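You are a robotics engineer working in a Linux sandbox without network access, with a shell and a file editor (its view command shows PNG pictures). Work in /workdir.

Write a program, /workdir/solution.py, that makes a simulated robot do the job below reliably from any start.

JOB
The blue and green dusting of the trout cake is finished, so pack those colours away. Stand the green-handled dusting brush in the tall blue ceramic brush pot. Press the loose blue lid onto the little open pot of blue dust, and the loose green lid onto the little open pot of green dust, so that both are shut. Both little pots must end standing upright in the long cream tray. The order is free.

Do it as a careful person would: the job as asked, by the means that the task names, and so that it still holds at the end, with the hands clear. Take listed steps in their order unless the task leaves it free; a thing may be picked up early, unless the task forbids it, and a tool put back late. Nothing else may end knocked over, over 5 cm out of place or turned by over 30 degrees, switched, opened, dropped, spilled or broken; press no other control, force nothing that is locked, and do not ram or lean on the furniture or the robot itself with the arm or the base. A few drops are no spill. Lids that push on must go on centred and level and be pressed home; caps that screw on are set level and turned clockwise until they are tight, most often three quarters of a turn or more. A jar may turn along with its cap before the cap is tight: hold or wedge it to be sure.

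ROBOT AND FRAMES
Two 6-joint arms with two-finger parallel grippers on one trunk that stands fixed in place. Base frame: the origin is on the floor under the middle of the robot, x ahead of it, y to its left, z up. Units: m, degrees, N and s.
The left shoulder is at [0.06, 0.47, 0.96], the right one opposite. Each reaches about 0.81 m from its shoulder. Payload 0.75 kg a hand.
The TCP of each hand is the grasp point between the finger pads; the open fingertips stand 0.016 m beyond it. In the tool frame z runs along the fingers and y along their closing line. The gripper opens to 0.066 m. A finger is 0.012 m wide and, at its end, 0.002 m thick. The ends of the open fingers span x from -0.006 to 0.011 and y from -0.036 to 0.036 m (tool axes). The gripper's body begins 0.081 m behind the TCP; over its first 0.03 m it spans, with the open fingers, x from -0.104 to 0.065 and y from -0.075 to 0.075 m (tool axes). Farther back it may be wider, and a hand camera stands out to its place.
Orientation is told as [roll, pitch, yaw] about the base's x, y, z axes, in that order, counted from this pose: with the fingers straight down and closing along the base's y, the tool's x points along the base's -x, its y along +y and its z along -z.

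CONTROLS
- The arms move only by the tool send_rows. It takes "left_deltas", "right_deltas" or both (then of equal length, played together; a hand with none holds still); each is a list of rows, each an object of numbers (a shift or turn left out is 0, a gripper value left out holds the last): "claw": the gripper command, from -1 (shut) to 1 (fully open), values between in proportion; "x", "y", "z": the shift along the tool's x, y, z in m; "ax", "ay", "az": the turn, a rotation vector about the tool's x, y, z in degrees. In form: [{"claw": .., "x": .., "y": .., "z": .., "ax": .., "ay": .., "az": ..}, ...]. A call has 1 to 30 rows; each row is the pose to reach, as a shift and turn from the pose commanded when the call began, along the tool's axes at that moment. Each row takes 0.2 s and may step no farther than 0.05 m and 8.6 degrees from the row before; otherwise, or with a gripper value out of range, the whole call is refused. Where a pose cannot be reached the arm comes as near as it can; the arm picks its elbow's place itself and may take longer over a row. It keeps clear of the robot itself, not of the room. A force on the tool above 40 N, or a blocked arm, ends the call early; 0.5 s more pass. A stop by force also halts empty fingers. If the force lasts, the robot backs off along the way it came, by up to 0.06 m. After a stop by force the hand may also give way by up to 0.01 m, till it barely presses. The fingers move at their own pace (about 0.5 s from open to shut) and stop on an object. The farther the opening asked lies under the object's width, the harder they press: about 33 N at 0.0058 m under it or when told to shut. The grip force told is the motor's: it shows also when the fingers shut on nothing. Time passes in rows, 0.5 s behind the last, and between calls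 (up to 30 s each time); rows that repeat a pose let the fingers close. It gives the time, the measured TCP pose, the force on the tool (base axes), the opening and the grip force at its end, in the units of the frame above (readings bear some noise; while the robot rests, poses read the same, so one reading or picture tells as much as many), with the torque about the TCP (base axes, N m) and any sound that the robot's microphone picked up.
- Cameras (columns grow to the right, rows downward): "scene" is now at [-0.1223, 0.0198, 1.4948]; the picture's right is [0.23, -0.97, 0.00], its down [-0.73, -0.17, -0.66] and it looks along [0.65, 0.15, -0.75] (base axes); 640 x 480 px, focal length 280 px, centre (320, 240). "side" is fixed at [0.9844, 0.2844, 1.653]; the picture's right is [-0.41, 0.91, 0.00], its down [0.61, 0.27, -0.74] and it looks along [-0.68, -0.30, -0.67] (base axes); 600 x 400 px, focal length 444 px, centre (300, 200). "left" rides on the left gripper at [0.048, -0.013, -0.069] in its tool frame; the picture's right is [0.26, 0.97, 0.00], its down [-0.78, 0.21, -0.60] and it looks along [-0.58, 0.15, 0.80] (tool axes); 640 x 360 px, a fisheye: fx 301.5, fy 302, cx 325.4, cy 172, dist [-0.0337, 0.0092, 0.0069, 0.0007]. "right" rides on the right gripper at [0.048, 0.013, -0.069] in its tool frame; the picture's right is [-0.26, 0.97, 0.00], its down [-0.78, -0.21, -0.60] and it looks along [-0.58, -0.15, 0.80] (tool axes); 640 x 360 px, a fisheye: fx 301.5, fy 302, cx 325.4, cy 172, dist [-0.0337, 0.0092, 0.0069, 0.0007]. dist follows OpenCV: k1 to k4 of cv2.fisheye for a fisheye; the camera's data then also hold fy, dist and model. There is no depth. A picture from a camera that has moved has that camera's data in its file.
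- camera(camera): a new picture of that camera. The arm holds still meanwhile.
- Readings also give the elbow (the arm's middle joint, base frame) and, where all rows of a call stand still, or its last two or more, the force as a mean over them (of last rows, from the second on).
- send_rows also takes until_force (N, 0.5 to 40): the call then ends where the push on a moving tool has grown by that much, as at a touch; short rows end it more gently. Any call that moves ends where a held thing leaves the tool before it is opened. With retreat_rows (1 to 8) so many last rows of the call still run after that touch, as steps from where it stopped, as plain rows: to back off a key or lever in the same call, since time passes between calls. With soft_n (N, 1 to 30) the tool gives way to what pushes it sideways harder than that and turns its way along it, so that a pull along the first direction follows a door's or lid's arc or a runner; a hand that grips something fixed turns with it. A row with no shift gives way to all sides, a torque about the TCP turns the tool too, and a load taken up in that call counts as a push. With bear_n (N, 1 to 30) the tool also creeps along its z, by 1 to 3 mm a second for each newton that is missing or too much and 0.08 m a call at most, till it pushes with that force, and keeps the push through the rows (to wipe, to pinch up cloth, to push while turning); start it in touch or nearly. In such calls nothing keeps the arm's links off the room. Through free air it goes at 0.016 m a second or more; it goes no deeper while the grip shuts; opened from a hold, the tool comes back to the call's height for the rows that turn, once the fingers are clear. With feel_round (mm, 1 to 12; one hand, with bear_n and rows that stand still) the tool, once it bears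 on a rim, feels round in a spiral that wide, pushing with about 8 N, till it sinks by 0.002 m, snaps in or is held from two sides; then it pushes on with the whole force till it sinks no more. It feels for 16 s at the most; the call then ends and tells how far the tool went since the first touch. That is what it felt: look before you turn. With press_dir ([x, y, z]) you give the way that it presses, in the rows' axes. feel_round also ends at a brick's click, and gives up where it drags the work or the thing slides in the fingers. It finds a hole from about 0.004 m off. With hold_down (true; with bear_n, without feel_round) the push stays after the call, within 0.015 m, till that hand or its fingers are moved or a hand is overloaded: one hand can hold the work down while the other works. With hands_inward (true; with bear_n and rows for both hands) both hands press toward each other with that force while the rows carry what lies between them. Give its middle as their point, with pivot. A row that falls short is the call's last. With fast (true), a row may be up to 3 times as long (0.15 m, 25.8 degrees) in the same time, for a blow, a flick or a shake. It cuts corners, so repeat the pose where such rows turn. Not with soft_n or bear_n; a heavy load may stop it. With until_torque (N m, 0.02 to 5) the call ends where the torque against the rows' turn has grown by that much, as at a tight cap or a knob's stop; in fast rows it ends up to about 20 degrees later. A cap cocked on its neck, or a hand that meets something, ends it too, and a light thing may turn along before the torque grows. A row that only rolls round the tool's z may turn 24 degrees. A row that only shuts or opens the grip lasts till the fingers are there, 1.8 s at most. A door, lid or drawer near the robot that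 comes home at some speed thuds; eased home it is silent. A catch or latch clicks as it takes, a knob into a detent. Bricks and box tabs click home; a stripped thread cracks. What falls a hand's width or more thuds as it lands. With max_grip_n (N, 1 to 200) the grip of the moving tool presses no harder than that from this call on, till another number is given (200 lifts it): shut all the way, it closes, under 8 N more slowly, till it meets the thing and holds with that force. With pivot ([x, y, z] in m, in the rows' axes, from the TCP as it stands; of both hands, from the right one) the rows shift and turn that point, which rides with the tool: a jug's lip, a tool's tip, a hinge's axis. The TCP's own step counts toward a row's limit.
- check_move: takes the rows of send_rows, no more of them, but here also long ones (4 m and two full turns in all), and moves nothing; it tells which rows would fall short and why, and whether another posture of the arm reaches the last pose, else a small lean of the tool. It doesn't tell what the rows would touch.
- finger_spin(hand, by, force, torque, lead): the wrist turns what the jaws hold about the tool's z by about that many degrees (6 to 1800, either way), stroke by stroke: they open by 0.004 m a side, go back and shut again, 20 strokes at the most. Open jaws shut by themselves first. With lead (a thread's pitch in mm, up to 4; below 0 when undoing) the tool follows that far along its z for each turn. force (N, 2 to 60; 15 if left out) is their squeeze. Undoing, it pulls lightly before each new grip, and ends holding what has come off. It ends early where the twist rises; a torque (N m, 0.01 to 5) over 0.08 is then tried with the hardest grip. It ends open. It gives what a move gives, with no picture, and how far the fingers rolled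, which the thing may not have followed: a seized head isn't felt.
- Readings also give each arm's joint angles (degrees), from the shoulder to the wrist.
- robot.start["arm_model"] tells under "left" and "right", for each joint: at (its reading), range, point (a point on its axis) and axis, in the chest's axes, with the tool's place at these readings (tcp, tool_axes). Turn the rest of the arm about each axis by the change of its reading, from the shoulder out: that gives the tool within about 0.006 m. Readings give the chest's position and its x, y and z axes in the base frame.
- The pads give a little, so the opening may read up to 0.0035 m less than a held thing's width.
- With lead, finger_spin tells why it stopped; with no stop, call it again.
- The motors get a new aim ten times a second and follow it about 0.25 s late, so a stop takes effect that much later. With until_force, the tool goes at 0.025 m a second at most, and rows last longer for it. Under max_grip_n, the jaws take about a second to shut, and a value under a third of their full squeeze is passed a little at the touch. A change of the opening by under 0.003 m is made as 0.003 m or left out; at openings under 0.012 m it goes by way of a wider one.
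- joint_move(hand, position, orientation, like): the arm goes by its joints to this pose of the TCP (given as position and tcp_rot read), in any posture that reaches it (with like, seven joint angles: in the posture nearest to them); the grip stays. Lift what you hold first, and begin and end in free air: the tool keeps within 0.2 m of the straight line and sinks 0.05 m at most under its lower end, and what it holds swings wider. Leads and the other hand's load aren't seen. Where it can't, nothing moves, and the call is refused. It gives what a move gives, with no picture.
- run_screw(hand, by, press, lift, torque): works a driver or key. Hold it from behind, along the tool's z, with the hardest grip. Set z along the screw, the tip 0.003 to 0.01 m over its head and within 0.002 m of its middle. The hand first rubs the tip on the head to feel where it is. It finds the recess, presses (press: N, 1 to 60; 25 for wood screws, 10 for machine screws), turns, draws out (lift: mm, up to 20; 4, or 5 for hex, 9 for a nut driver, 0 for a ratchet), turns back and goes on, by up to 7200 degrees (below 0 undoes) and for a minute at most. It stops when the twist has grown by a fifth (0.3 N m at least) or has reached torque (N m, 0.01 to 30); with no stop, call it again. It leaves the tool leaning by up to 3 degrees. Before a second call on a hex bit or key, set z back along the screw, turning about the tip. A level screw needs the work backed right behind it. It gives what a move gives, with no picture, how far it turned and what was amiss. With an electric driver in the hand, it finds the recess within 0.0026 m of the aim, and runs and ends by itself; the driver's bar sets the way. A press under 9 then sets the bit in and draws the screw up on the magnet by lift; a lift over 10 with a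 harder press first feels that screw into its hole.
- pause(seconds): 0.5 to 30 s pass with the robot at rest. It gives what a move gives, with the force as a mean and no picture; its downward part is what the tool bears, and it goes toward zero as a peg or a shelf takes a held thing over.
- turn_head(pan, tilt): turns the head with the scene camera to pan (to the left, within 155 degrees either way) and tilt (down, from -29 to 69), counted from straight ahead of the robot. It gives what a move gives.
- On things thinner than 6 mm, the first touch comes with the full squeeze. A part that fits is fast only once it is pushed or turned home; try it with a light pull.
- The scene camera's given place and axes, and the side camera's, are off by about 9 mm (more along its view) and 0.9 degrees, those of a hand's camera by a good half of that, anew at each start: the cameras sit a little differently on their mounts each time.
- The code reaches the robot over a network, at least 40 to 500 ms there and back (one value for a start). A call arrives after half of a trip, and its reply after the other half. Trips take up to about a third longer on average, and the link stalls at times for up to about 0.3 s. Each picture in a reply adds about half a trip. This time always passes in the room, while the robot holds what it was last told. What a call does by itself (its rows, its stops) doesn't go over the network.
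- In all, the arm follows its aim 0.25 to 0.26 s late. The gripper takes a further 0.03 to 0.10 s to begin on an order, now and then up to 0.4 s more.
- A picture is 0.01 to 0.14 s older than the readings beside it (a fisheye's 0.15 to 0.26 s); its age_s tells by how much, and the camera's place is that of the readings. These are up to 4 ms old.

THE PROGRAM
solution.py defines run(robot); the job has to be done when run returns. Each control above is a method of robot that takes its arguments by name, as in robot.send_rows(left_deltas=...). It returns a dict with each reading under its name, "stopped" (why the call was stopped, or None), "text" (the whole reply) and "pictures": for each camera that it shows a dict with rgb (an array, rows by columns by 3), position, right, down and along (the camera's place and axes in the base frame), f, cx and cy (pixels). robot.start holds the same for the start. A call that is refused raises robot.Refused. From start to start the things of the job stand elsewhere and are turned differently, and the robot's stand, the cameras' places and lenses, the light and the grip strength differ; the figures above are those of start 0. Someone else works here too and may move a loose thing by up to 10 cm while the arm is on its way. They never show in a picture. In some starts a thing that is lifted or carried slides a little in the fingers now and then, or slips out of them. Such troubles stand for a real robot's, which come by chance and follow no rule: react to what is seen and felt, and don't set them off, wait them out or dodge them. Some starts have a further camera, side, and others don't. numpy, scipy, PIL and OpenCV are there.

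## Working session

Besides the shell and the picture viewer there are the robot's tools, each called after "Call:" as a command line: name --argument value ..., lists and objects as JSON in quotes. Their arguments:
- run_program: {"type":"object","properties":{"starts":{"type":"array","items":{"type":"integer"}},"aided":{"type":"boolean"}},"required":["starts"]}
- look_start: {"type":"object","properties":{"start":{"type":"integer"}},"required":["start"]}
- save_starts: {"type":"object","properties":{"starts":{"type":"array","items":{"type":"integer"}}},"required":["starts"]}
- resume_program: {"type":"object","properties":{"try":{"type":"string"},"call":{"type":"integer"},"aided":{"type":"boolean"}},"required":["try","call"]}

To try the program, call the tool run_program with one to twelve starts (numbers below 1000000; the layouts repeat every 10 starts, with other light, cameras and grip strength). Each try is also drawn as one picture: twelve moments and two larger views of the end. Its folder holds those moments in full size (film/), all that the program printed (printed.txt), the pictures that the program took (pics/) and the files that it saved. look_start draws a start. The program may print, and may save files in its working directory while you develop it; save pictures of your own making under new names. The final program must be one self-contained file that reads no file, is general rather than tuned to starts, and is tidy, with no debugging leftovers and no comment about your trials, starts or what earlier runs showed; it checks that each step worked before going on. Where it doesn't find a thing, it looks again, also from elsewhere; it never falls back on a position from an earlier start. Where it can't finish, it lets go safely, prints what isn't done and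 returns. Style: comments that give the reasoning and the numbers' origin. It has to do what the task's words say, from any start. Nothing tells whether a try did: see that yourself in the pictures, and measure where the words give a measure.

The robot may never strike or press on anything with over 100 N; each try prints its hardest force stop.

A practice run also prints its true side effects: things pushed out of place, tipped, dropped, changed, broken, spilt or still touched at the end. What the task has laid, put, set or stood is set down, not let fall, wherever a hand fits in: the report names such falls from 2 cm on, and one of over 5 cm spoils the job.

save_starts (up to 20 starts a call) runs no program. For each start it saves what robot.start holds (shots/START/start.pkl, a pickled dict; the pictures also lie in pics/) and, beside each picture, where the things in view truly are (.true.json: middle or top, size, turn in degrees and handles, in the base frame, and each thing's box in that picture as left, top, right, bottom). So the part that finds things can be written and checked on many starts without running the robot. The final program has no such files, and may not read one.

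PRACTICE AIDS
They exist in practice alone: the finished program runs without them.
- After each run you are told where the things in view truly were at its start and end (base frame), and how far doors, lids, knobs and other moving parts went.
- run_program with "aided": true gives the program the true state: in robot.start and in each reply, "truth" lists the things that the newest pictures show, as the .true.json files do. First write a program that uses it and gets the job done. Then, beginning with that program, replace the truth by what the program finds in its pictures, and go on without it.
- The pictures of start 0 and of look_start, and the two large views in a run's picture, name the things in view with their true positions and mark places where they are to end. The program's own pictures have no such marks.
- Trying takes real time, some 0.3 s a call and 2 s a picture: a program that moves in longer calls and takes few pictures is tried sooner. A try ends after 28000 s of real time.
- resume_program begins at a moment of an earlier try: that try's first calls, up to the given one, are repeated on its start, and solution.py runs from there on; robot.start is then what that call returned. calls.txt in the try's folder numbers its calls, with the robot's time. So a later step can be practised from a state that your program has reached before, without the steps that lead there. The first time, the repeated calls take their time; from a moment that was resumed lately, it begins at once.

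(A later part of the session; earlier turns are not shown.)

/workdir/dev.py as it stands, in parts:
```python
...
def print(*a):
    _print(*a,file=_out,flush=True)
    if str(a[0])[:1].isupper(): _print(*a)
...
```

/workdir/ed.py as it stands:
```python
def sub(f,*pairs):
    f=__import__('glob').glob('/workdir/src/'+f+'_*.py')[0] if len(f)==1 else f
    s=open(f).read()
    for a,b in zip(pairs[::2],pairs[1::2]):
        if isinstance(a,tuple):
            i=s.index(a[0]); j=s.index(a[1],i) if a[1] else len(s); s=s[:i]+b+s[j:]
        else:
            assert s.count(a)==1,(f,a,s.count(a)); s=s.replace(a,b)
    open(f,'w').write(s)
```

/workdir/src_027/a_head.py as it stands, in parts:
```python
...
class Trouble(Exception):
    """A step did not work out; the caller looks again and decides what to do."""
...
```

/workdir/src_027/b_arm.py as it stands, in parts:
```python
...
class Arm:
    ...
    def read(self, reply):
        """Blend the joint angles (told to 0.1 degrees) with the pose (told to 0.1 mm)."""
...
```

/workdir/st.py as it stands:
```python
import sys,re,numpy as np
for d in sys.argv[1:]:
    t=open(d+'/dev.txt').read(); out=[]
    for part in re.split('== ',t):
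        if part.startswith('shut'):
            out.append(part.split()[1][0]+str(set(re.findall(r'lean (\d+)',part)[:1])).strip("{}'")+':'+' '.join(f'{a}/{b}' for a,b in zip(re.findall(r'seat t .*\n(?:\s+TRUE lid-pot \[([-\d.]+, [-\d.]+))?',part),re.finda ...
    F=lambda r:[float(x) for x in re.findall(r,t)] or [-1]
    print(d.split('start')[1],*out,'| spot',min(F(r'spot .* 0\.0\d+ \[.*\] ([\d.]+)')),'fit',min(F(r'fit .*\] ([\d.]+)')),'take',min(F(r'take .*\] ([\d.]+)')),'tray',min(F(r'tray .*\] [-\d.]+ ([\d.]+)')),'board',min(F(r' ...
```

Call:
run_program --starts '[52,65,58,53]' --aided true

```text
start 52: the program ran to its end; ended at 223 s after 136 calls; force stops 0; side effects: none; picture: runs/031_start52/film.png
truly, at the start (base frame, m): dusting brush middle [0.323, -0.557, 0.904], turned -2.0 degrees; brush pot middle [0.316, -0.694, 0.95], turned 85.0 degrees; blue dust pot middle [0.566, -0.547, 0.96], turned 52.0 degrees; pot tray top [0.549, -0.624, 0.901], turned 110.0 degrees; green dust pot middle [0.536, -0.458, 0.96], turned 26.0 degrees; teal pot lid middle [0.392, 0.378, 0.925], turned 85.0 degrees; teal dust pot middle [0.392, 0.378, 0.912], turned 85.0 degrees; white pot lid middle [0.386, 0.299, 0.925], turned 85.0 degrees; green pot lid middle [0.488, -0.422, 0.948], turned 85.0 degrees; white dust pot middle [0.386, 0.299, 0.912], turned 85.0 degrees; trout cake middle [0.582, -0.312, 0.986], turned 110.0 degrees; yellow pot lid middle [0.379, 0.219, 0.925], turned 85.0 degrees; yellow dust pot middle [0.379, 0.219, 0.912], turned 85.0 degrees; ramekin middle [0.578, 0.444, 0.921], turned 85.0 degrees; wooden turntable middle [0.549, -0.286, 0.925], turned to -0.0 degrees (shut 0.0, open 360.0); cake board middle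 [0.594, -0.311, 0.94], turned 110.0 degrees
truly, at the end (base frame, m): dusting brush middle [0.323, -0.557, 0.904], turned -2.0 degrees; brush pot middle [0.316, -0.694, 0.95], turned 85.0 degrees; blue dust pot middle [0.57, -0.547, 0.96], turned 50.0 degrees; pot tray top [0.549, -0.624, 0.901], turned 110.0 degrees; green dust pot middle [0.537, -0.459, 0.96], turned 28.0 degrees; teal pot lid middle [0.392, 0.378, 0.925], turned 85.0 degrees; teal dust pot middle [0.392, 0.378, 0.912], turned 85.0 degrees; green pot lid middle [0.537, -0.459, 0.973], turned 67.0 degrees; white pot lid middle [0.386, 0.299, 0.925], turned 85.0 degrees; white dust pot middle [0.386, 0.299, 0.912], turned 85.0 degrees; blue pot lid middle [0.57, -0.547, 0.973], turned 99.0 degrees; yellow pot lid middle [0.379, 0.219, 0.925], turned 85.0 degrees; yellow dust pot middle [0.379, 0.219, 0.912], turned 85.0 degrees; trout cake middle [0.583, -0.312, 0.986], turned 111.0 degrees; ramekin middle [0.578, 0.444, 0.921], turned 85.0 degrees; wooden turntable middle [0.549, -0.286, 0.925], turned to 0.8 degrees (shut 0.0, open 360.0)
truly, parts that move: wooden turntable turns from 0 (shut) to 360 (open) degrees: -0 at the start, -0.2 to 0.8 on the way, 0.8 at the end
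Both pots are shut and stand in the tray; the brush stands in its pot.

start 65: the program ran to its end; ended at 221 s after 124 calls; force stops 0; side effects: none; picture: runs/031_start65/film.png
truly, at the start (base frame, m): dusting brush middle [0.328, 0.214, 0.913], turned 10.0 degrees; brush pot middle [0.348, 0.078, 0.959], turned 97.0 degrees; blue dust pot middle [0.564, 0.272, 0.968], turned 64.0 degrees; pot tray top [0.609, 0.208, 0.909], turned -34.0 degrees; green dust pot middle [0.517, 0.353, 0.968], turned 38.0 degrees; green pot lid middle [0.463, 0.379, 0.957], turned 97.0 degrees; trout cake middle [0.534, 0.505, 0.994], turned 122.0 degrees; blue pot lid middle [0.58, 0.322, 0.957], turned 97.0 degrees; wooden turntable middle [0.496, 0.524, 0.933], turned to -0.0 degrees (shut 0.0, open 360.0); pink dust pot middle [0.404, -0.192, 0.921], turned 117.0 degrees; cake board middle [0.545, 0.508, 0.948], turned 122.0 degrees; work sheet middle [0.48, -0.158, 0.906], its own corners [[0.66, -0.328, 0.907], [0.586, 0.065, 0.907], [0.301, 0.012, 0.906], [0.375, -0.381, 0.906]], 100% lying open; pot tray middle [0.609, 0.208, 0.913], turned -34.0 degrees
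truly, at the end (base frame, m): dusting brush middle [0.328, 0.214, 0.913], turned 10.0 degrees; brush pot middle [0.348, 0.078, 0.959], turned 97.0 degrees; blue dust pot middle [0.572, 0.275, 0.968], turned 66.0 degrees; pot tray top [0.609, 0.208, 0.909], turned -34.0 degrees; green dust pot middle [0.523, 0.353, 0.968], turned 39.0 degrees; trout cake middle [0.535, 0.506, 0.994], turned 124.0 degrees; green pot lid middle [0.523, 0.353, 0.982], turned 51.0 degrees; wooden turntable middle [0.496, 0.524, 0.933], turned to 1.8 degrees (shut 0.0, open 360.0); cake board middle [0.546, 0.51, 0.948], turned 124.0 degrees; blue pot lid middle [0.572, 0.275, 0.982], turned 83.0 degrees; pink dust pot middle [0.404, -0.192, 0.921], turned 117.0 degrees; work sheet middle [0.48, -0.158, 0.906], its own corners [[0.66, -0.328, 0.907], [0.586, 0.065, 0.907], [0.301, 0.012, 0.906], [0.375, -0.381, 0.906]], 100% lying open
truly, parts that move: wooden turntable turns from 0 (shut) to 360 (open) degrees: -0 at the start, -0 to 2.1 on the way, 1.8 at the end
Both pots are shut and stand in the tray; the brush stands in its pot.

start 58: the program ran to its end; ended at 267 s after 133 calls; force stops 0; side effects: none; picture: runs/031_start58/film.png
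truly, at the start (base frame, m): dusting brush middle [0.324, -0.157, 0.907], turned -3.0 degrees; brush pot middle [0.391, -0.277, 0.953], turned -115.0 degrees; blue dust pot middle [0.567, -0.151, 0.963], turned 51.0 degrees; pot tray top [0.582, -0.206, 0.903], turned 157.0 degrees; green dust pot middle [0.538, -0.061, 0.963], turned 25.0 degrees; black pot lid middle [0.384, 0.529, 0.928], turned 84.0 degrees; black dust pot middle [0.384, 0.529, 0.915], turned 84.0 degrees; yellow pot lid middle [0.393, 0.618, 0.928], turned 84.0 degrees; yellow dust pot middle [0.393, 0.618, 0.915], turned 84.0 degrees; white pot lid middle [0.401, 0.698, 0.928], turned 84.0 degrees; flat brush middle [0.389, -0.401, 0.904], turned -90.0 degrees; white dust pot middle [0.401, 0.698, 0.915], turned 84.0 degrees; pink pot lid middle [0.368, -0.449, 0.903], turned 84.0 degrees; green pot lid middle [0.491, -0.024, 0.951], turned 84.0 degrees; water glass middle [0.57, 0.581, 0.938], turned 84.0 degrees; teal pot lid middle [0.409, 0.777, 0.928], turned 84.0 degrees
truly, at the end (base frame, m): dusting brush middle [0.324, -0.157, 0.907], turned -3.0 degrees; brush pot middle [0.391, -0.277, 0.953], turned -115.0 degrees; blue dust pot middle [0.566, -0.15, 0.963], turned 50.0 degrees; pot tray top [0.582, -0.206, 0.903], turned 157.0 degrees; green dust pot middle [0.539, -0.064, 0.963], turned 25.0 degrees; black pot lid middle [0.384, 0.529, 0.928], turned 84.0 degrees; pink dust pot middle [0.311, -0.569, 0.915], turned 104.0 degrees; black dust pot middle [0.384, 0.529, 0.915], turned 84.0 degrees; pink pot lid middle [0.368, -0.449, 0.903], turned 84.0 degrees; yellow pot lid middle [0.393, 0.618, 0.928], turned 84.0 degrees; flat brush middle [0.389, -0.401, 0.904],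 turned -90.0 degrees; work sheet middle [0.393, -0.552, 0.901], its own corners [[0.533, -0.756, 0.901], [0.544, -0.357, 0.901], [0.254, -0.348, 0.901], [0.243, -0.748, 0.901]], 100% lying open; yellow dust pot middle [0.393, 0.618, 0.915], turned 84.0 degrees; mixing dish middle [0.45, -0.543, 0.908], turned 84.0 degrees; white pot lid middle [0.401, 0.698, 0.928], turned 84.0 degrees; white dust pot middle [0.401, 0.698, 0.915], turned 84.0 degrees
truly, parts that move: wooden turntable turns from 0 (shut) to 360 (open) degrees: -0 at the start, -0.5 to 0.3 on the way, 0.1 at the end
Both pots are shut and stand in the tray; the brush stands in its pot.

start 53: the program ran to its end; ended at 283 s after 142 calls; force stops 0; side effects: none; picture: runs/031_start53/film.png
truly, at the start (base frame, m): dusting brush middle [0.391, 0.134, 0.903], turned 2.0 degrees; brush pot middle [0.392, -0.004, 0.949], turned 89.0 degrees; blue dust pot middle [0.633, 0.158, 0.959], turned 56.0 degrees; pot tray top [0.563, 0.104, 0.899], turned -74.0 degrees; green dust pot middle [0.597, 0.245, 0.959], turned 30.0 degrees; pink dust pot middle [0.41, -0.279, 0.911], turned 109.0 degrees; green pot lid middle [0.547, 0.278, 0.947], turned 89.0 degrees; work sheet middle [0.49, -0.256, 0.897], its own corners [[0.644, -0.449, 0.897], [0.625, -0.049, 0.897], [0.336, -0.063, 0.896], [0.355, -0.462, 0.897]], 100% lying open; trout cake middle [0.635, 0.393, 0.984], turned 114.0 degrees; wooden turntable middle [0.6, 0.417, 0.923], turned to -0.0 degrees (shut 0.0, open 360.0); mixing dish middle [0.545, -0.242, 0.904], turned 89.0 degrees; pot tray middle [0.563, 0.104, 0.903], turned -74.0 degrees; blue pot lid middle [0.655, 0.206, 0.947], turned 89.0 degrees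; cake board middle [0.647, 0.395, 0.938], turned 114.0 degrees; pink pot lid middle [0.457, -0.155, 0.899], turned 89.0 degrees
truly, at the end (base frame, m): dusting brush middle [0.391, 0.134, 0.903], turned 2.0 degrees; brush pot middle [0.392, -0.004, 0.949], turned 89.0 degrees; blue dust pot middle [0.64, 0.158, 0.959], turned 57.0 degrees; pot tray top [0.563, 0.104, 0.899], turned -74.0 degrees; green dust pot middle [0.601, 0.245, 0.959], turned 31.0 degrees; pink dust pot middle [0.41, -0.279, 0.911], turned 109.0 degrees; trout cake middle [0.636, 0.394, 0.984], turned 115.0 degrees; wooden turntable middle [0.6, 0.417, 0.923], turned to 1.4 degrees (shut 0.0, open 360.0); work sheet middle [0.49, -0.256, 0.897], its own corners [[0.644, -0.449, 0.897], [0.625, -0.049, 0.897], [0.336, -0.063, 0.896], [0.355, -0.462, 0.897]], 100% lying open; green pot lid middle [0.601, 0.245, 0.972], turned 44.0 degrees; cake board middle [0.648, 0.396, 0.938], turned 115.0 degrees; mixing dish middle [0.545, -0.242, 0.904], turned 89.0 degrees; pink pot lid middle [0.457, -0.155, 0.899], turned 89.0 degrees
truly, parts that move: wooden turntable turns from 0 (shut) to 360 (open) degrees: -0 at the start, -0 to 1.9 on the way, 1.4 at the end
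Both pots are shut and stand in the tray; the brush stands in its pot.
```

```bash
cd /workdir && for s in 52 65 58 53; do echo $s; grep -h '^over\|rise\|snap\|Trouble' -A1 runs/031_start$s/dev.txt | python3 -c "
import sys,re
t=sys.stdin.read()
print(' '.join(re.findall(r'slide [\d.]+|seat t [\d.]+ \[.*?\]|rise [\d.]+|lid-pot \[.*?\]|snap|Trouble.*',t)).replace('slide','\n slide'))"; done
```

```text
52

 slide 1.6 seat t 120.5 [1.7, -0.7, 4.0] rise 30.4 lid-pot [1.0, -1.0, 17.0] 
 slide 1.6 seat t 133.2 [-1.6, -0.3, 1.8] rise 28.4 lid-pot [0.0, 0.0, 15.0] snap 
 slide 1.4 seat t 194.7 [1.1, -0.1, 2.2] rise 28.3 lid-pot [1.0, 0.1, 15.0] snap
65

 slide 1.4 seat t 132.8 [0.3, 0.1, 1.8] rise 27.9 lid-pot [0.0, 0.0, 15.0] snap 
 slide 1.3 seat t 191.6 [-1.6, 0.1, 1.8] rise 27.8 lid-pot [0.0, 0.0, 15.0] snap
58

 slide 1.6 seat t 150.6 [-1.6, -1.2, 3.5] rise 29.7 lid-pot [-1.3, -1.5, 16.0] 
 slide 1.4 seat t 166.2 [-1.5, -1.5, 1.5] rise 27.4 lid-pot [0.0, 0.0, 14.0] snap 
 slide 1.3 seat t 235.8 [-0.9, -0.4, 1.8] rise 27.6 lid-pot [0.5, 0.8, 14.0] snap
53

 slide 1.5 seat t 148.9 [-0.8, 0.1, 2.4] rise 28.5 lid-pot [0.0, 0.0, 15.0] snap 
 slide 1.3 seat t 214.6 [-0.9, 1.3, 4.4] rise 30.3 lid-pot [-0.0, 2.2, 17.0] 
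 slide 1.3 seat t 231.6 [-1.0, 1.0, 4.1] rise 30.1 lid-pot [-2.2, -0.0, 17.0] 
 slide 1.4 seat t 249.3 [0.2, 0.1, 2.0] rise 27.9 lid-pot [0.5, -0.9, 15.0] snap
```

```bash
cd /workdir && python3 -c "
from ed import sub
sub('g','lower - 0.0005','lower - 0.0003')" && ./mk
```

```text
1636 solution.py
```

Call:
run_program --starts '[70,71,72,73,74,75,76,77,78,79,68,67]'

```text
start 70: the program ran to its end; ended at 461 s after 226 calls; force stops 0; side effects: none; picture: runs/032_start70/film.png
truly, at the start (base frame, m): dusting brush middle [0.377, 0.164, 0.909], turned 2.0 degrees; brush pot middle [0.38, 0.027, 0.955], turned 89.0 degrees; blue dust pot middle [0.619, 0.192, 0.964], turned 56.0 degrees; pot tray top [0.512, 0.162, 0.905], turned -84.0 degrees; green dust pot middle [0.582, 0.278, 0.964], turned 30.0 degrees; pink dust pot middle [0.401, -0.248, 0.917], turned 109.0 degrees; green pot lid middle [0.531, 0.311, 0.953], turned 89.0 degrees; pot tray middle [0.512, 0.162, 0.909], turned -84.0 degrees; work sheet middle [0.481, -0.224, 0.902], its own corners [[0.638, -0.415, 0.903], [0.614, -0.015, 0.903], [0.324, -0.033, 0.902], [0.348, -0.432, 0.902]], 100% lying open; mixing dish middle [0.536, -0.209, 0.91], turned 89.0 degrees; blue pot lid middle [0.641, 0.24, 0.953], turned 89.0 degrees
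truly, at the end (base frame, m): dusting brush middle [0.399, 0.02, 1.0], turned -138.0 degrees; brush pot middle [0.38, 0.027, 0.955], turned 89.0 degrees; blue dust pot middle [0.502, 0.149, 0.92], turned 47.0 degrees; pot tray top [0.512, 0.162, 0.905], turned -84.0 degrees; green dust pot middle [0.52, 0.101, 0.92], turned 11.0 degrees; trout cake middle [0.618, 0.427, 0.99], turned 114.0 degrees; pink dust pot middle [0.401, -0.248, 0.917], turned 109.0 degrees; wooden turntable middle [0.583, 0.45, 0.929], turned to 0.0 degrees (shut 0.0, open 360.0); cake board middle [0.63, 0.429, 0.944], turned 114.0 degrees; work sheet middle [0.481, -0.224, 0.902], its own corners [[0.638, -0.415, 0.903], [0.614, -0.015, 0.903], [0.324, -0.033, 0.902], [0.348, -0.432, 0.902]], 100% lying open; mixing dish middle [0.536, -0.209, 0.91], turned 89.0 degrees
truly, parts that move: wooden turntable turns from 0 (shut) to 360 (open) degrees: -0 at the start, -0.1 to 0.5 on the way, 0 at the end
Both pots are shut and stand in the tray; the brush stands in its pot.

start 71: the program ran to its end; ended at 414 s after 224 calls; force stops 0; side effects: none; picture: runs/032_start71/film.png
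truly, at the start (base frame, m): dusting brush middle [0.365, 0.174, 0.916], turned 9.0 degrees; brush pot middle [0.45, 0.065, 0.962], turned -174.0 degrees; blue dust pot middle [0.602, 0.23, 0.971], turned 63.0 degrees; pot tray top [0.616, 0.185, 0.912], turned 111.0 degrees; green dust pot middle [0.556, 0.311, 0.971], turned 37.0 degrees; green pot lid middle [0.502, 0.338, 0.96], turned 96.0 degrees; pink dust pot middle [0.436, -0.232, 0.924], turned 116.0 degrees; trout cake middle [0.574, 0.463, 0.997], turned 121.0 degrees; wooden turntable middle [0.537, 0.482, 0.936], turned to -0.0 degrees (shut 0.0, open 360.0); blue pot lid middle [0.618, 0.28, 0.96], turned 96.0 degrees; work sheet middle [0.513, -0.199, 0.909], its own corners [[0.691, -0.37, 0.91], [0.621, 0.023, 0.91], [0.336, -0.027, 0.909], [0.405, -0.421, 0.909]], 100% lying open; cake board middle [0.586, 0.467, 0.951], turned 121.0 degrees
truly, at the end (base frame, m): dusting brush middle [0.47, 0.058, 1.007], turned -119.0 degrees; brush pot middle [0.45, 0.065, 0.962], turned -174.0 degrees; blue dust pot middle [0.658, 0.148, 0.927], turned 40.0 degrees; pot tray top [0.616, 0.185, 0.912], turned 111.0 degrees; green dust pot middle [0.62, 0.108, 0.927], turned 23.0 degrees; trout cake middle [0.575, 0.464, 0.997], turned 122.0 degrees; wooden turntable middle [0.537, 0.482, 0.936], turned to 1.0 degrees (shut 0.0, open 360.0); cake board middle [0.586, 0.467, 0.951], turned 122.0 degrees; pink dust pot middle [0.436, -0.232, 0.924], turned 116.0 degrees; work sheet middle [0.513, -0.199, 0.909], its own corners [[0.691, -0.37, 0.91], [0.621, 0.023, 0.91], [0.336, -0.027, 0.909], [0.405, -0.421, 0.909]], 100% lying open
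truly, parts that move: wooden turntable turns from 0 (shut) to 360 (open) degrees: -0 at the start, -0 to 1.1 on the way, 1 at the end
Both pots are shut and stand in the tray; the brush stands in its pot.

start 72: the program ran to its end; ended at 489 s after 224 calls; force stops 0; side effects: none; picture: runs/032_start72/film.png
truly, at the start (base frame, m): dusting brush middle [0.323, -0.557, 0.912], turned -2.0 degrees; brush pot middle [0.316, -0.694, 0.958], turned 85.0 degrees; blue dust pot middle [0.566, -0.547, 0.968], turned 52.0 degrees; pot tray top [0.549, -0.624, 0.908], turned 110.0 degrees; green dust pot middle [0.536, -0.458, 0.968], turned 26.0 degrees; teal pot lid middle [0.392, 0.378, 0.933], turned 85.0 degrees; teal dust pot middle [0.392, 0.378, 0.92], turned 85.0 degrees; white pot lid middle [0.386, 0.299, 0.933], turned 85.0 degrees; green pot lid middle [0.488, -0.422, 0.956], turned 85.0 degrees; white dust pot middle [0.386, 0.299, 0.92], turned 85.0 degrees; trout cake middle [0.582, -0.312, 0.993], turned 110.0 degrees; yellow pot lid middle [0.379, 0.219, 0.933], turned 85.0 degrees; yellow dust pot middle [0.379, 0.219, 0.92], turned 85.0 degrees; ramekin middle [0.578, 0.444, 0.928], turned 85.0 degrees; wooden turntable middle [0.549, -0.286, 0.932], turned to -0.0 degrees (shut 0.0, open 360.0); cake board middle [0.594, -0.311, 0.947], turned 110.0 degrees
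truly, at the end (base frame, m): dusting brush middle [0.322, -0.675, 1.003], turned -12.0 degrees; brush pot middle [0.316, -0.694, 0.958], turned 86.0 degrees; blue dust pot middle [0.591, -0.679, 0.924], turned 39.0 degrees; pot tray top [0.549, -0.624, 0.908], turned 110.0 degrees; green dust pot middle [0.548, -0.65, 0.924], turned 6.0 degrees; teal pot lid middle [0.392, 0.378, 0.933], turned 85.0 degrees; teal dust pot middle [0.392, 0.378, 0.92], turned 85.0 degrees; white pot lid middle [0.386, 0.299, 0.933], turned 85.0 degrees; white dust pot middle [0.386, 0.299, 0.92], turned 85.0 degrees; yellow pot lid middle [0.379, 0.219, 0.933], turned 85.0 degrees; yellow dust pot middle [0.379, 0.219, 0.92], turned 85.0 degrees; trout cake middle [0.582, -0.312, 0.993], turned 110.0 degrees; ramekin middle [0.578, 0.444, 0.928], turned 85.0 degrees; green pot lid middle [0.548, -0.65, 0.937], turned 45.0 degrees; wooden turntable middle [0.549, -0.286, 0.932], turned to 0.1 degrees (shut 0.0, open 360.0); pot tray middle [0.549, -0.624, 0.912], turned 110.0 degrees
truly, parts that move: wooden turntable turns from 0 (shut) to 360 (open) degrees: -0 at the start, -0.2 to 0.7 on the way, 0.1 at the end
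Both pots are shut and stand in the tray; the brush stands in its pot.

start 73: the program ran to its end; ended at 512 s after 223 calls; force stops 0; side effects: none; picture: runs/032_start73/film.png
truly, at the start (base frame, m): dusting brush middle [0.391, 0.134, 0.897], turned 2.0 degrees; brush pot middle [0.392, -0.004, 0.943], turned 89.0 degrees; blue dust pot middle [0.633, 0.158, 0.953], turned 56.0 degrees; pot tray top [0.563, 0.104, 0.893], turned -74.0 degrees; green dust pot middle [0.597, 0.245, 0.953], turned 30.0 degrees; green pot lid middle [0.547, 0.278, 0.941], turned 89.0 degrees; pink dust pot middle [0.41, -0.279, 0.905], turned 109.0 degrees; trout cake middle [0.635, 0.393, 0.978], turned 114.0 degrees; work sheet middle [0.49, -0.256, 0.891], its own corners [[0.644, -0.449, 0.891], [0.625, -0.049, 0.891], [0.336, -0.063, 0.89], [0.355, -0.462, 0.891]], 100% lying open; wooden turntable middle [0.6, 0.417, 0.917], turned to -0.0 degrees (shut 0.0, open 360.0); pot tray middle [0.563, 0.104, 0.897], turned -74.0 degrees; mixing dish middle [0.545, -0.242, 0.898], turned 89.0 degrees; blue pot lid middle [0.655, 0.206, 0.941], turned 89.0 degrees; cake board middle [0.647, 0.395, 0.932], turned 114.0 degrees; pink pot lid middle [0.457, -0.155, 0.893], turned 89.0 degrees
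truly, at the end (base frame, m): dusting brush middle [0.412, -0.009, 0.988], turned -114.0 degrees; brush pot middle [0.392, -0.004, 0.943], turned 89.0 degrees; blue dust pot middle [0.55, 0.07, 0.909], turned 65.0 degrees; pot tray top [0.563, 0.104, 0.893], turned -74.0 degrees; green dust pot middle [0.567, 0.028, 0.909], turned 12.0 degrees; pink dust pot middle [0.41, -0.279, 0.905], turned 109.0 degrees; trout cake middle [0.635, 0.393, 0.978], turned 114.0 degrees; wooden turntable middle [0.6, 0.417, 0.917], turned to 0.0 degrees (shut 0.0, open 360.0); work sheet middle [0.49, -0.256, 0.891], its own corners [[0.644, -0.449, 0.891], [0.625, -0.049, 0.891], [0.336, -0.063, 0.89], [0.355, -0.462, 0.891]], 100% lying open; cake board middle [0.647, 0.395, 0.932], turned 114.0 degrees; mixing dish middle [0.545, -0.242, 0.898], turned 89.0 degrees
truly, parts that move: wooden turntable turns from 0 (shut) to 360 (open) degrees: -0 at the start, -0.3 to 0.2 on the way, 0 at the end
Both pots are shut and stand in the tray; the brush stands in its pot.

start 74: the program ran to its end; ended at 434 s after 227 calls; force stops 0; side effects: none; picture: runs/032_start74/film.png
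truly, at the start (base frame, m): dusting brush middle [0.325, 0.21, 0.914], turned 6.0 degrees; brush pot middle [0.336, 0.073, 0.96], turned 93.0 degrees; blue dust pot middle [0.564, 0.252, 0.97], turned 60.0 degrees; pot tray top [0.515, 0.155, 0.91], turned -161.0 degrees; green dust pot middle [0.522, 0.336, 0.97], turned 34.0 degrees; green pot lid middle [0.47, 0.365, 0.958], turned 93.0 degrees; pink dust pot middle [0.374, -0.201, 0.922], turned 113.0 degrees; blue pot lid middle [0.583, 0.301, 0.958], turned 93.0 degrees; trout cake middle [0.549, 0.487, 0.995], turned 118.0 degrees; pot tray middle [0.515, 0.155, 0.914], turned -161.0 degrees; wooden turntable middle [0.512, 0.508, 0.934], turned to -0.0 degrees (shut 0.0, open 360.0); cake board middle [0.561, 0.489, 0.949], turned 118.0 degrees; work sheet middle [0.453, -0.171, 0.908], its own corners [[0.621, -0.352, 0.908], [0.572, 0.045, 0.908], [0.285, 0.009, 0.908], [0.334, -0.388, 0.908]], 100% lying open
truly, at the end (base frame, m): dusting brush middle [0.357, 0.068, 1.005], turned -89.0 degrees; brush pot middle [0.336, 0.072, 0.96], turned 93.0 degrees; blue dust pot middle [0.55, 0.149, 0.926], turned 51.0 degrees; pot tray top [0.515, 0.155, 0.91], turned -161.0 degrees; green dust pot middle [0.471, 0.141, 0.926], turned 13.0 degrees; trout cake middle [0.55, 0.488, 0.995], turned 120.0 degrees; wooden turntable middle [0.512, 0.508, 0.934], turned to 2.1 degrees (shut 0.0, open 360.0); cake board middle [0.561, 0.491, 0.949], turned 120.0 degrees; pink dust pot middle [0.374, -0.201, 0.922], turned 113.0 degrees; work sheet middle [0.453, -0.171, 0.908], its own corners [[0.621, -0.352, 0.908], [0.572, 0.045, 0.908], [0.285, 0.009, 0.908], [0.334, -0.388, 0.908]], 100% lying open; green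 pot lid middle [0.471, 0.141, 0.939], turned 27.0 degrees
truly, parts that move: wooden turntable turns from 0 (shut) to 360 (open) degrees: -0 at the start, -0 to 2.1 on the way, 2.1 at the end
Both pots are shut and stand in the tray; the brush stands in its pot.

start 75: the program ran to its end; ended at 438 s after 223 calls; force stops 0; side effects: none; picture: runs/032_start75/film.png
truly, at the start (base frame, m): dusting brush middle [0.328, 0.214, 0.915], turned 10.0 degrees; brush pot middle [0.348, 0.078, 0.961], turned 97.0 degrees; blue dust pot middle [0.564, 0.272, 0.971], turned 64.0 degrees; pot tray top [0.609, 0.208, 0.912], turned -34.0 degrees; green dust pot middle [0.517, 0.353, 0.971], turned 38.0 degrees; green pot lid middle [0.463, 0.379, 0.959], turned 97.0 degrees; blue pot lid middle [0.58, 0.322, 0.959], turned 97.0 degrees; trout cake middle [0.534, 0.505, 0.997], turned 122.0 degrees; pink dust pot middle [0.404, -0.192, 0.923], turned 117.0 degrees; wooden turntable middle [0.496, 0.524, 0.936], turned to -0.0 degrees (shut 0.0, open 360.0); cake board middle [0.545, 0.508, 0.951], turned 122.0 degrees; work sheet middle [0.48, -0.158, 0.909], its own corners [[0.66, -0.328, 0.909], [0.586, 0.065, 0.909], [0.301, 0.012, 0.909], [0.375, -0.381, 0.909]], 100% lying open; pot tray middle [0.609, 0.208, 0.916], turned -34.0 degrees
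truly, at the end (base frame, m): dusting brush middle [0.369, 0.075, 1.007], turned -102.0 degrees; brush pot middle [0.348, 0.077, 0.961], turned 97.0 degrees; blue dust pot middle [0.66, 0.182, 0.927], turned 60.0 degrees; pot tray top [0.609, 0.207, 0.912], turned -34.0 degrees; green dust pot middle [0.607, 0.188, 0.927], turned 16.0 degrees; trout cake middle [0.534, 0.506, 0.997], turned 123.0 degrees; wooden turntable middle [0.496, 0.524, 0.936], turned to 0.9 degrees (shut 0.0, open 360.0); cake board middle [0.546, 0.509, 0.951], turned 123.0 degrees; pink dust pot middle [0.404, -0.192, 0.923], turned 117.0 degrees; work sheet middle [0.48, -0.158, 0.909], its own corners [[0.66, -0.328, 0.909], [0.586, 0.065, 0.909], [0.301, 0.012, 0.909], [0.375, -0.381, 0.909]], 100% lying open
truly, parts that move: wooden turntable turns from 0 (shut) to 360 (open) degrees: -0 at the start, -0 to 1.1 on the way, 0.9 at the end
Both pots are shut and stand in the tray; the brush stands in its pot.

start 76: the program ran to its end; ended at 409 s after 227 calls; force stops 0; side effects: none; picture: runs/032_start76/film.png
truly, at the start (base frame, m): dusting brush middle [0.409, 0.204, 0.915], turned 1.0 degrees; brush pot middle [0.41, 0.067, 0.961], turned 89.0 degrees; blue dust pot middle [0.651, 0.227, 0.971], turned 56.0 degrees; pot tray top [0.595, 0.146, 0.911], turned -159.0 degrees; green dust pot middle [0.616, 0.314, 0.971], turned 30.0 degrees; pink dust pot middle [0.426, -0.209, 0.923], turned 109.0 degrees; green pot lid middle [0.566, 0.348, 0.959], turned 89.0 degrees; work sheet middle [0.507, -0.186, 0.909], its own corners [[0.66, -0.38, 0.909], [0.643, 0.02, 0.909], [0.353, 0.007, 0.908], [0.371, -0.392, 0.909]], 100% lying open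; pot tray middle [0.595, 0.146, 0.915], turned -159.0 degrees
truly, at the end (base frame, m): dusting brush middle [0.43, 0.061, 1.006], turned -115.0 degrees; brush pot middle [0.41, 0.065, 0.961], turned 88.0 degrees; blue dust pot middle [0.538, 0.097, 0.927], turned -1.0 degrees; pot tray top [0.595, 0.146, 0.911], turned -159.0 degrees; green dust pot middle [0.557, 0.149, 0.927], turned 13.0 degrees; trout cake middle [0.654, 0.462, 0.996], turned 113.0 degrees; pink dust pot middle [0.426, -0.209, 0.923], turned 109.0 degrees; wooden turntable middle [0.619, 0.486, 0.935], turned to -0.3 degrees (shut 0.0, open 360.0); cake board middle [0.666, 0.464, 0.95], turned 113.0 degrees; work sheet middle [0.507, -0.186, 0.909], its own corners [[0.66, -0.38, 0.909], [0.643, 0.02, 0.909], [0.353, 0.007, 0.908], [0.371, -0.392, 0.909]], 100% lying open
truly, parts that move: wooden turntable turns from 0 (shut) to 360 (open) degrees: -0 at the start, -0.5 to 0.5 on the way, -0.3 at the end
Both pots are shut and stand in the tray; the brush stands in its pot.

start 77: the program ran to its end; ended at 421 s after 227 calls; force stops 0; side effects: none; picture: runs/032_start77/film.png
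truly, at the start (base frame, m): dusting brush middle [0.42, 0.216, 0.91], turned 0.0 degrees; brush pot middle [0.418, 0.079, 0.956], turned 87.0 degrees; blue dust pot middle [0.662, 0.235, 0.966], turned 54.0 degrees; pot tray top [0.663, 0.177, 0.907], turned 12.0 degrees; green dust pot middle [0.629, 0.323, 0.966], turned 28.0 degrees; green pot lid middle [0.579, 0.357, 0.954], turned 87.0 degrees; pink dust pot middle [0.43, -0.197, 0.918], turned 107.0 degrees; work sheet middle [0.511, -0.175, 0.904], its own corners [[0.661, -0.372, 0.904], [0.651, 0.028, 0.904], [0.361, 0.021, 0.904], [0.371, -0.379, 0.904]], 100% lying open
truly, at the end (base frame, m): dusting brush middle [0.438, 0.073, 1.001], turned -115.0 degrees; brush pot middle [0.418, 0.078, 0.956], turned 87.0 degrees; blue dust pot middle [0.666, 0.146, 0.922], turned 28.0 degrees; pot tray top [0.663, 0.177, 0.907], turned 12.0 degrees; green dust pot middle [0.594, 0.136, 0.922], turned 51.0 degrees; trout cake middle [0.67, 0.471, 0.992], turned 113.0 degrees; pink dust pot middle [0.43, -0.197, 0.918], turned 107.0 degrees; wooden turntable middle [0.636, 0.495, 0.931], turned to 0.9 degrees (shut 0.0, open 360.0); cake board middle [0.682, 0.473, 0.946], turned 113.0 degrees
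truly, parts that move: wooden turntable turns from 0 (shut) to 360 (open) degrees: -0 at the start, -0.1 to 1 on the way, 0.9 at the end
Both pots are shut and stand in the tray; the brush stands in its pot.

start 78: the program ran to its end; ended at 452 s after 259 calls; force stops 0; side effects: none; picture: runs/032_start78/film.png
truly, at the start (base frame, m): dusting brush middle [0.324, -0.157, 0.907], turned -3.0 degrees; brush pot middle [0.391, -0.277, 0.953], turned -115.0 degrees; blue dust pot middle [0.567, -0.151, 0.963], turned 51.0 degrees; pot tray top [0.582, -0.206, 0.904], turned 157.0 degrees; green dust pot middle [0.538, -0.061, 0.963], turned 25.0 degrees; black pot lid middle [0.385, 0.529, 0.928], turned 84.0 degrees; black dust pot middle [0.385, 0.529, 0.915], turned 84.0 degrees; yellow pot lid middle [0.393, 0.618, 0.928], turned 84.0 degrees; yellow dust pot middle [0.393, 0.618, 0.915], turned 84.0 degrees; white pot lid middle [0.401, 0.698, 0.928], turned 84.0 degrees; flat brush middle [0.389, -0.401, 0.904], turned -90.0 degrees; white dust pot middle [0.401, 0.698, 0.915], turned 84.0 degrees; pink pot lid middle [0.368, -0.45, 0.903], turned 84.0 degrees; green pot lid middle [0.491, -0.025, 0.951], turned 84.0 degrees; water glass middle [0.571, 0.58, 0.938], turned 84.0 degrees; teal pot lid middle [0.409, 0.777, 0.928], turned 84.0 degrees
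truly, at the end (base frame, m): dusting brush middle [0.401, -0.258, 0.998], turned -21.0 degrees; brush pot middle [0.391, -0.277, 0.953], turned -115.0 degrees; blue dust pot middle [0.604, -0.234, 0.919], turned 43.0 degrees; pot tray top [0.582, -0.206, 0.904], turned 157.0 degrees; green dust pot middle [0.652, -0.218, 0.919], turned 13.0 degrees; black pot lid middle [0.385, 0.529, 0.928], turned 84.0 degrees; pink dust pot middle [0.311, -0.57, 0.915], turned 104.0 degrees; black dust pot middle [0.385, 0.529, 0.915], turned 84.0 degrees; pink pot lid middle [0.368, -0.45, 0.903], turned 84.0 degrees; yellow pot lid middle [0.393, 0.618, 0.928], turned 84.0 degrees; flat brush middle [0.389, -0.401, 0.904], turned -90.0 degrees; work sheet middle [0.393, -0.553, 0.901], its own corners [[0.532, -0.757, 0.901], [0.544, -0.357, 0.901], [0.254, -0.349, 0.901], [0.242, -0.748, 0.901]], 100% lying open; yellow dust pot middle [0.393, 0.618, 0.915], turned 84.0 degrees; mixing dish middle [0.449, -0.543, 0.908], turned 84.0 degrees; white pot lid middle [0.401, 0.698, 0.928], turned 84.0 degrees; white dust pot middle [0.401, 0.698, 0.915], turned 84.0 degrees
truly, parts that move: wooden turntable turns from 0 (shut) to 360 (open) degrees: -0 at the start, -0.9 to -0 on the way, -0.1 at the end
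Both pots are shut and stand in the tray; the brush stands in its pot.

start 79: the program ran to its end; ended at 444 s after 227 calls; force stops 0; side effects: none; picture: runs/032_start79/film.png
truly, at the start (base frame, m): dusting brush middle [0.341, 0.157, 0.908], turned 4.0 degrees; brush pot middle [0.347, 0.019, 0.954], turned 91.0 degrees; blue dust pot middle [0.581, 0.191, 0.963], turned 58.0 degrees; pot tray top [0.53, 0.104, 0.904], turned 79.0 degrees; green dust pot middle [0.542, 0.276, 0.963], turned 32.0 degrees; green pot lid middle [0.491, 0.307, 0.952], turned 91.0 degrees; pink dust pot middle [0.376, -0.255, 0.916], turned 111.0 degrees; trout cake middle [0.574, 0.426, 0.989], turned 116.0 degrees; blue pot lid middle [0.602, 0.239, 0.952], turned 91.0 degrees; work sheet middle [0.456, -0.229, 0.901], its own corners [[0.618, -0.415, 0.902], [0.582, -0.017, 0.902], [0.294, -0.042, 0.901], [0.329, -0.441, 0.901]], 100% lying open; wooden turntable middle [0.538, 0.448, 0.928], turned to -0.0 degrees (shut 0.0, open 360.0); cake board middle [0.586, 0.428, 0.943], turned 116.0 degrees; pot tray middle [0.53, 0.104, 0.908], turned 79.0 degrees; mixing dish middle [0.51, -0.213, 0.909], turned 91.0 degrees; pink pot lid middle [0.419, -0.129, 0.904], turned 91.0 degrees
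truly, at the end (base frame, m): dusting brush middle [0.366, 0.012, 0.999], turned -139.0 degrees; brush pot middle [0.347, 0.018, 0.954], turned 91.0 degrees; blue dust pot middle [0.547, 0.085, 0.919], turned 29.0 degrees; pot tray top [0.53, 0.104, 0.904], turned 79.0 degrees; green dust pot middle [0.505, 0.048, 0.919], turned 11.0 degrees; trout cake middle [0.574, 0.426, 0.989], turned 116.0 degrees; wooden turntable middle [0.538, 0.448, 0.928], turned to -0.1 degrees (shut 0.0, open 360.0); pink dust pot middle [0.376, -0.255, 0.916], turned 111.0 degrees; cake board middle [0.586, 0.428, 0.943], turned 116.0 degrees; work sheet middle [0.456, -0.229, 0.901], its own corners [[0.618, -0.415, 0.902], [0.582, -0.017, 0.902], [0.294, -0.042, 0.901], [0.329, -0.441, 0.901]], 100% lying open; mixing dish middle [0.51, -0.213, 0.909], turned 91.0 degrees
truly, parts that move: wooden turntable turns from 0 (shut) to 360 (open) degrees: -0 at the start, -0.5 to 0.4 on the way, -0.1 at the end
Both pots are shut and stand in the tray; the brush stands in its pot.

start 68: the program ran to its end; ended at 423 s after 228 calls; force stops 0; side effects: none; picture: runs/032_start68/film.png
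truly, at the start (base frame, m): dusting brush middle [0.324, -0.157, 0.912], turned -3.0 degrees; brush pot middle [0.391, -0.277, 0.958], turned -115.0 degrees; blue dust pot middle [0.567, -0.151, 0.967], turned 51.0 degrees; pot tray top [0.582, -0.206, 0.908], turned 157.0 degrees; green dust pot middle [0.538, -0.061, 0.967], turned 25.0 degrees; black pot lid middle [0.385, 0.529, 0.933], turned 84.0 degrees; black dust pot middle [0.385, 0.529, 0.919], turned 84.0 degrees; yellow pot lid middle [0.393, 0.618, 0.933], turned 84.0 degrees; yellow dust pot middle [0.393, 0.618, 0.919], turned 84.0 degrees; flat brush middle [0.389, -0.401, 0.909], turned -90.0 degrees; pink pot lid middle [0.368, -0.45, 0.908], turned 84.0 degrees; white pot lid middle [0.401, 0.698, 0.933], turned 84.0 degrees; white dust pot middle [0.401, 0.698, 0.919], turned 84.0 degrees; water glass middle [0.571, 0.58, 0.943], turned 84.0 degrees; green pot lid middle [0.491, -0.025, 0.956], turned 84.0 degrees; pot tray middle [0.582, -0.206, 0.912], turned 157.0 degrees
truly, at the end (base frame, m): dusting brush middle [0.404, -0.261, 1.003], turned -16.0 degrees; brush pot middle [0.391, -0.277, 0.958], turned -115.0 degrees; blue dust pot middle [0.658, -0.219, 0.923], turned 43.0 degrees; pot tray top [0.582, -0.206, 0.908], turned 157.0 degrees; green dust pot middle [0.606, -0.235, 0.923], turned 8.0 degrees; black pot lid middle [0.385, 0.529, 0.933], turned 84.0 degrees; black dust pot middle [0.385, 0.529, 0.919], turned 84.0 degrees; pink dust pot middle [0.311, -0.57, 0.92], turned 104.0 degrees; pink pot lid middle [0.368, -0.45, 0.908], turned 84.0 degrees; yellow pot lid middle [0.393, 0.618, 0.933], turned 84.0 degrees; flat brush middle [0.389, -0.401, 0.909], turned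 -90.0 degrees; work sheet middle [0.393, -0.553, 0.905], its own corners [[0.532, -0.757, 0.906], [0.544, -0.357, 0.906], [0.254, -0.349, 0.905], [0.242, -0.748, 0.905]], 100% lying open; yellow dust pot middle [0.393, 0.618, 0.919], turned 84.0 degrees; mixing dish middle [0.449, -0.543, 0.912], turned 84.0 degrees; white pot lid middle [0.401, 0.698, 0.933], turned 84.0 degrees; white dust pot middle [0.401, 0.698, 0.919], turned 84.0 degrees
truly, parts that move: wooden turntable turns from 0 (shut) to 360 (open) degrees: -0 at the start, -0.5 to 0.3 on the way, -0.5 at the end
Both pots are shut and stand in the tray; the brush stands in its pot.

start 67: the program ran to its end; ended at 459 s after 227 calls; force stops 0; side effects: none; picture: runs/032_start67/film.png
truly, at the start (base frame, m): dusting brush middle [0.42, 0.216, 0.901], turned 0.0 degrees; brush pot middle [0.418, 0.079, 0.947], turned 87.0 degrees; blue dust pot middle [0.662, 0.235, 0.956], turned 54.0 degrees; pot tray top [0.663, 0.177, 0.897], turned 12.0 degrees; green dust pot middle [0.629, 0.323, 0.956], turned 28.0 degrees; pink dust pot middle [0.43, -0.197, 0.909], turned 107.0 degrees; green pot lid middle [0.579, 0.357, 0.945], turned 87.0 degrees; work sheet middle [0.511, -0.175, 0.894], its own corners [[0.661, -0.372, 0.895], [0.651, 0.028, 0.895], [0.361, 0.021, 0.894], [0.371, -0.379, 0.894]], 100% lying open; flat brush middle [0.498, -0.025, 0.898], turned -87.0 degrees
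truly, at the end (base frame, m): dusting brush middle [0.438, 0.074, 0.991], turned -106.0 degrees; brush pot middle [0.418, 0.079, 0.947], turned 87.0 degrees; blue dust pot middle [0.665, 0.145, 0.912], turned 28.0 degrees; pot tray top [0.663, 0.177, 0.897], turned 12.0 degrees; green dust pot middle [0.592, 0.136, 0.912], turned 56.0 degrees; trout cake middle [0.671, 0.471, 0.982], turned 114.0 degrees; pink dust pot middle [0.43, -0.197, 0.909], turned 107.0 degrees; wooden turntable middle [0.636, 0.495, 0.921], turned to 1.6 degrees (shut 0.0, open 360.0)
truly, parts that move: wooden turntable turns from 0 (shut) to 360 (open) degrees: -0 at the start, -0 to 1.7 on the way, 1.6 at the end
Both pots are shut and stand in the tray; the brush stands in its pot.
```

```bash
cd /workdir && cp -r src src_032; python3 st.py runs/032_start*; grep -h '^over' runs/032*/dev.txt | awk '{print $4}' | sort -n | tr '\n' ' '
```

```text
67 g23:/26.2 p14 b34:/26.3 p25 | spot 0.53 fit 0.65 take 0.53 tray 0.47 board 0.36 jar 0.7 brush 0.91 [(0), (585), (606)] touch 5
68 g34:/25.8 p14 b34:/26.2 p14 | spot 0.34 fit 0.76 take 0.74 tray 0.53 board 0.3 jar 0.04 brush 0.92 [(361), (606), (0)] touch 5
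70 g14:/26.0 p20 b30:/25.9 p20 | spot 0.47 fit 0.75 take 0.7 tray 0.39 board 0.35 jar 0.37 brush 0.91 [(0), (578), (586)] touch 6
71 g11:/26.0 p20 b22:/25.6 p20 | spot 0.6 fit 0.81 take 0.78 tray 0.29 board 0.34 jar 0.64 brush 0.95 [(0), (629), (596)] touch 5
72 g11:/26.2 p20 b11:/26.0 p14 | spot 0.45 fit 0.73 take 0.8 tray 0.5 board 0.17 jar 0.56 brush 0.9 [(259), (134), (0)] touch 5
73 g18:/25.9 p14 b34:/25.8 p20 | spot 0.38 fit 0.83 take 0.78 tray 0.42 board 0.33 jar 0.6 brush 0.9 [(0), (542), (561)] touch 5
74 g11:/25.8 p25 b11:/26.0 p14 | spot 0.43 fit 0.8 take 0.77 tray 0.62 board 0.3 jar 0.59 brush 0.92 [(124), (546), (566)] touch 7
75 g11:/25.8 p14 b10:/25.6 p20 | spot 0.56 fit 0.82 take 0.79 tray 0.4 board 0.35 jar 0.62 brush 0.92 [(0), (544), (590)] touch 5
76 g19:/26.1 p20 b34:/26.2 p20 | spot 0.63 fit 0.82 take 0.69 tray 0.64 board 0.35 jar 0.42 brush 0.91 [(0), (592), (615)] touch 5
77 g22:/25.9 p14 b34:/26.0 p20 | spot 0.55 fit 0.75 take 0.63 tray 0.44 board 0.35 jar 0.66 brush 0.91 [(0), (564), (566)] touch 5
78 g30:/27.9 /28.1 /28.1 /28.1 /25.7 p20 b34:/25.9 p14 | spot 0.41 fit 0.71 take 0.69 tray 0.47 board 0.33 jar 0.06 brush 0.91 [(284), (617), (0)] touch 5
79 g10:/26.4 p25 b27:/26.2 p25 | spot 0.5 fit 0.79 take 0.72 tray 0.31 board 0.31 jar 0.55 brush 0.91 [(17), (551), (540)] touch 5
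0.0 0.0 0.0 0.0 0.0 0.0 0.0 0.0 0.0 0.0 0.0 0.0 0.0 0.0 0.1 0.1 0.1 0.2 0.3 0.3 0.3 0.3 0.3 0.3 0.4 0.5 0.8 0.9 
```

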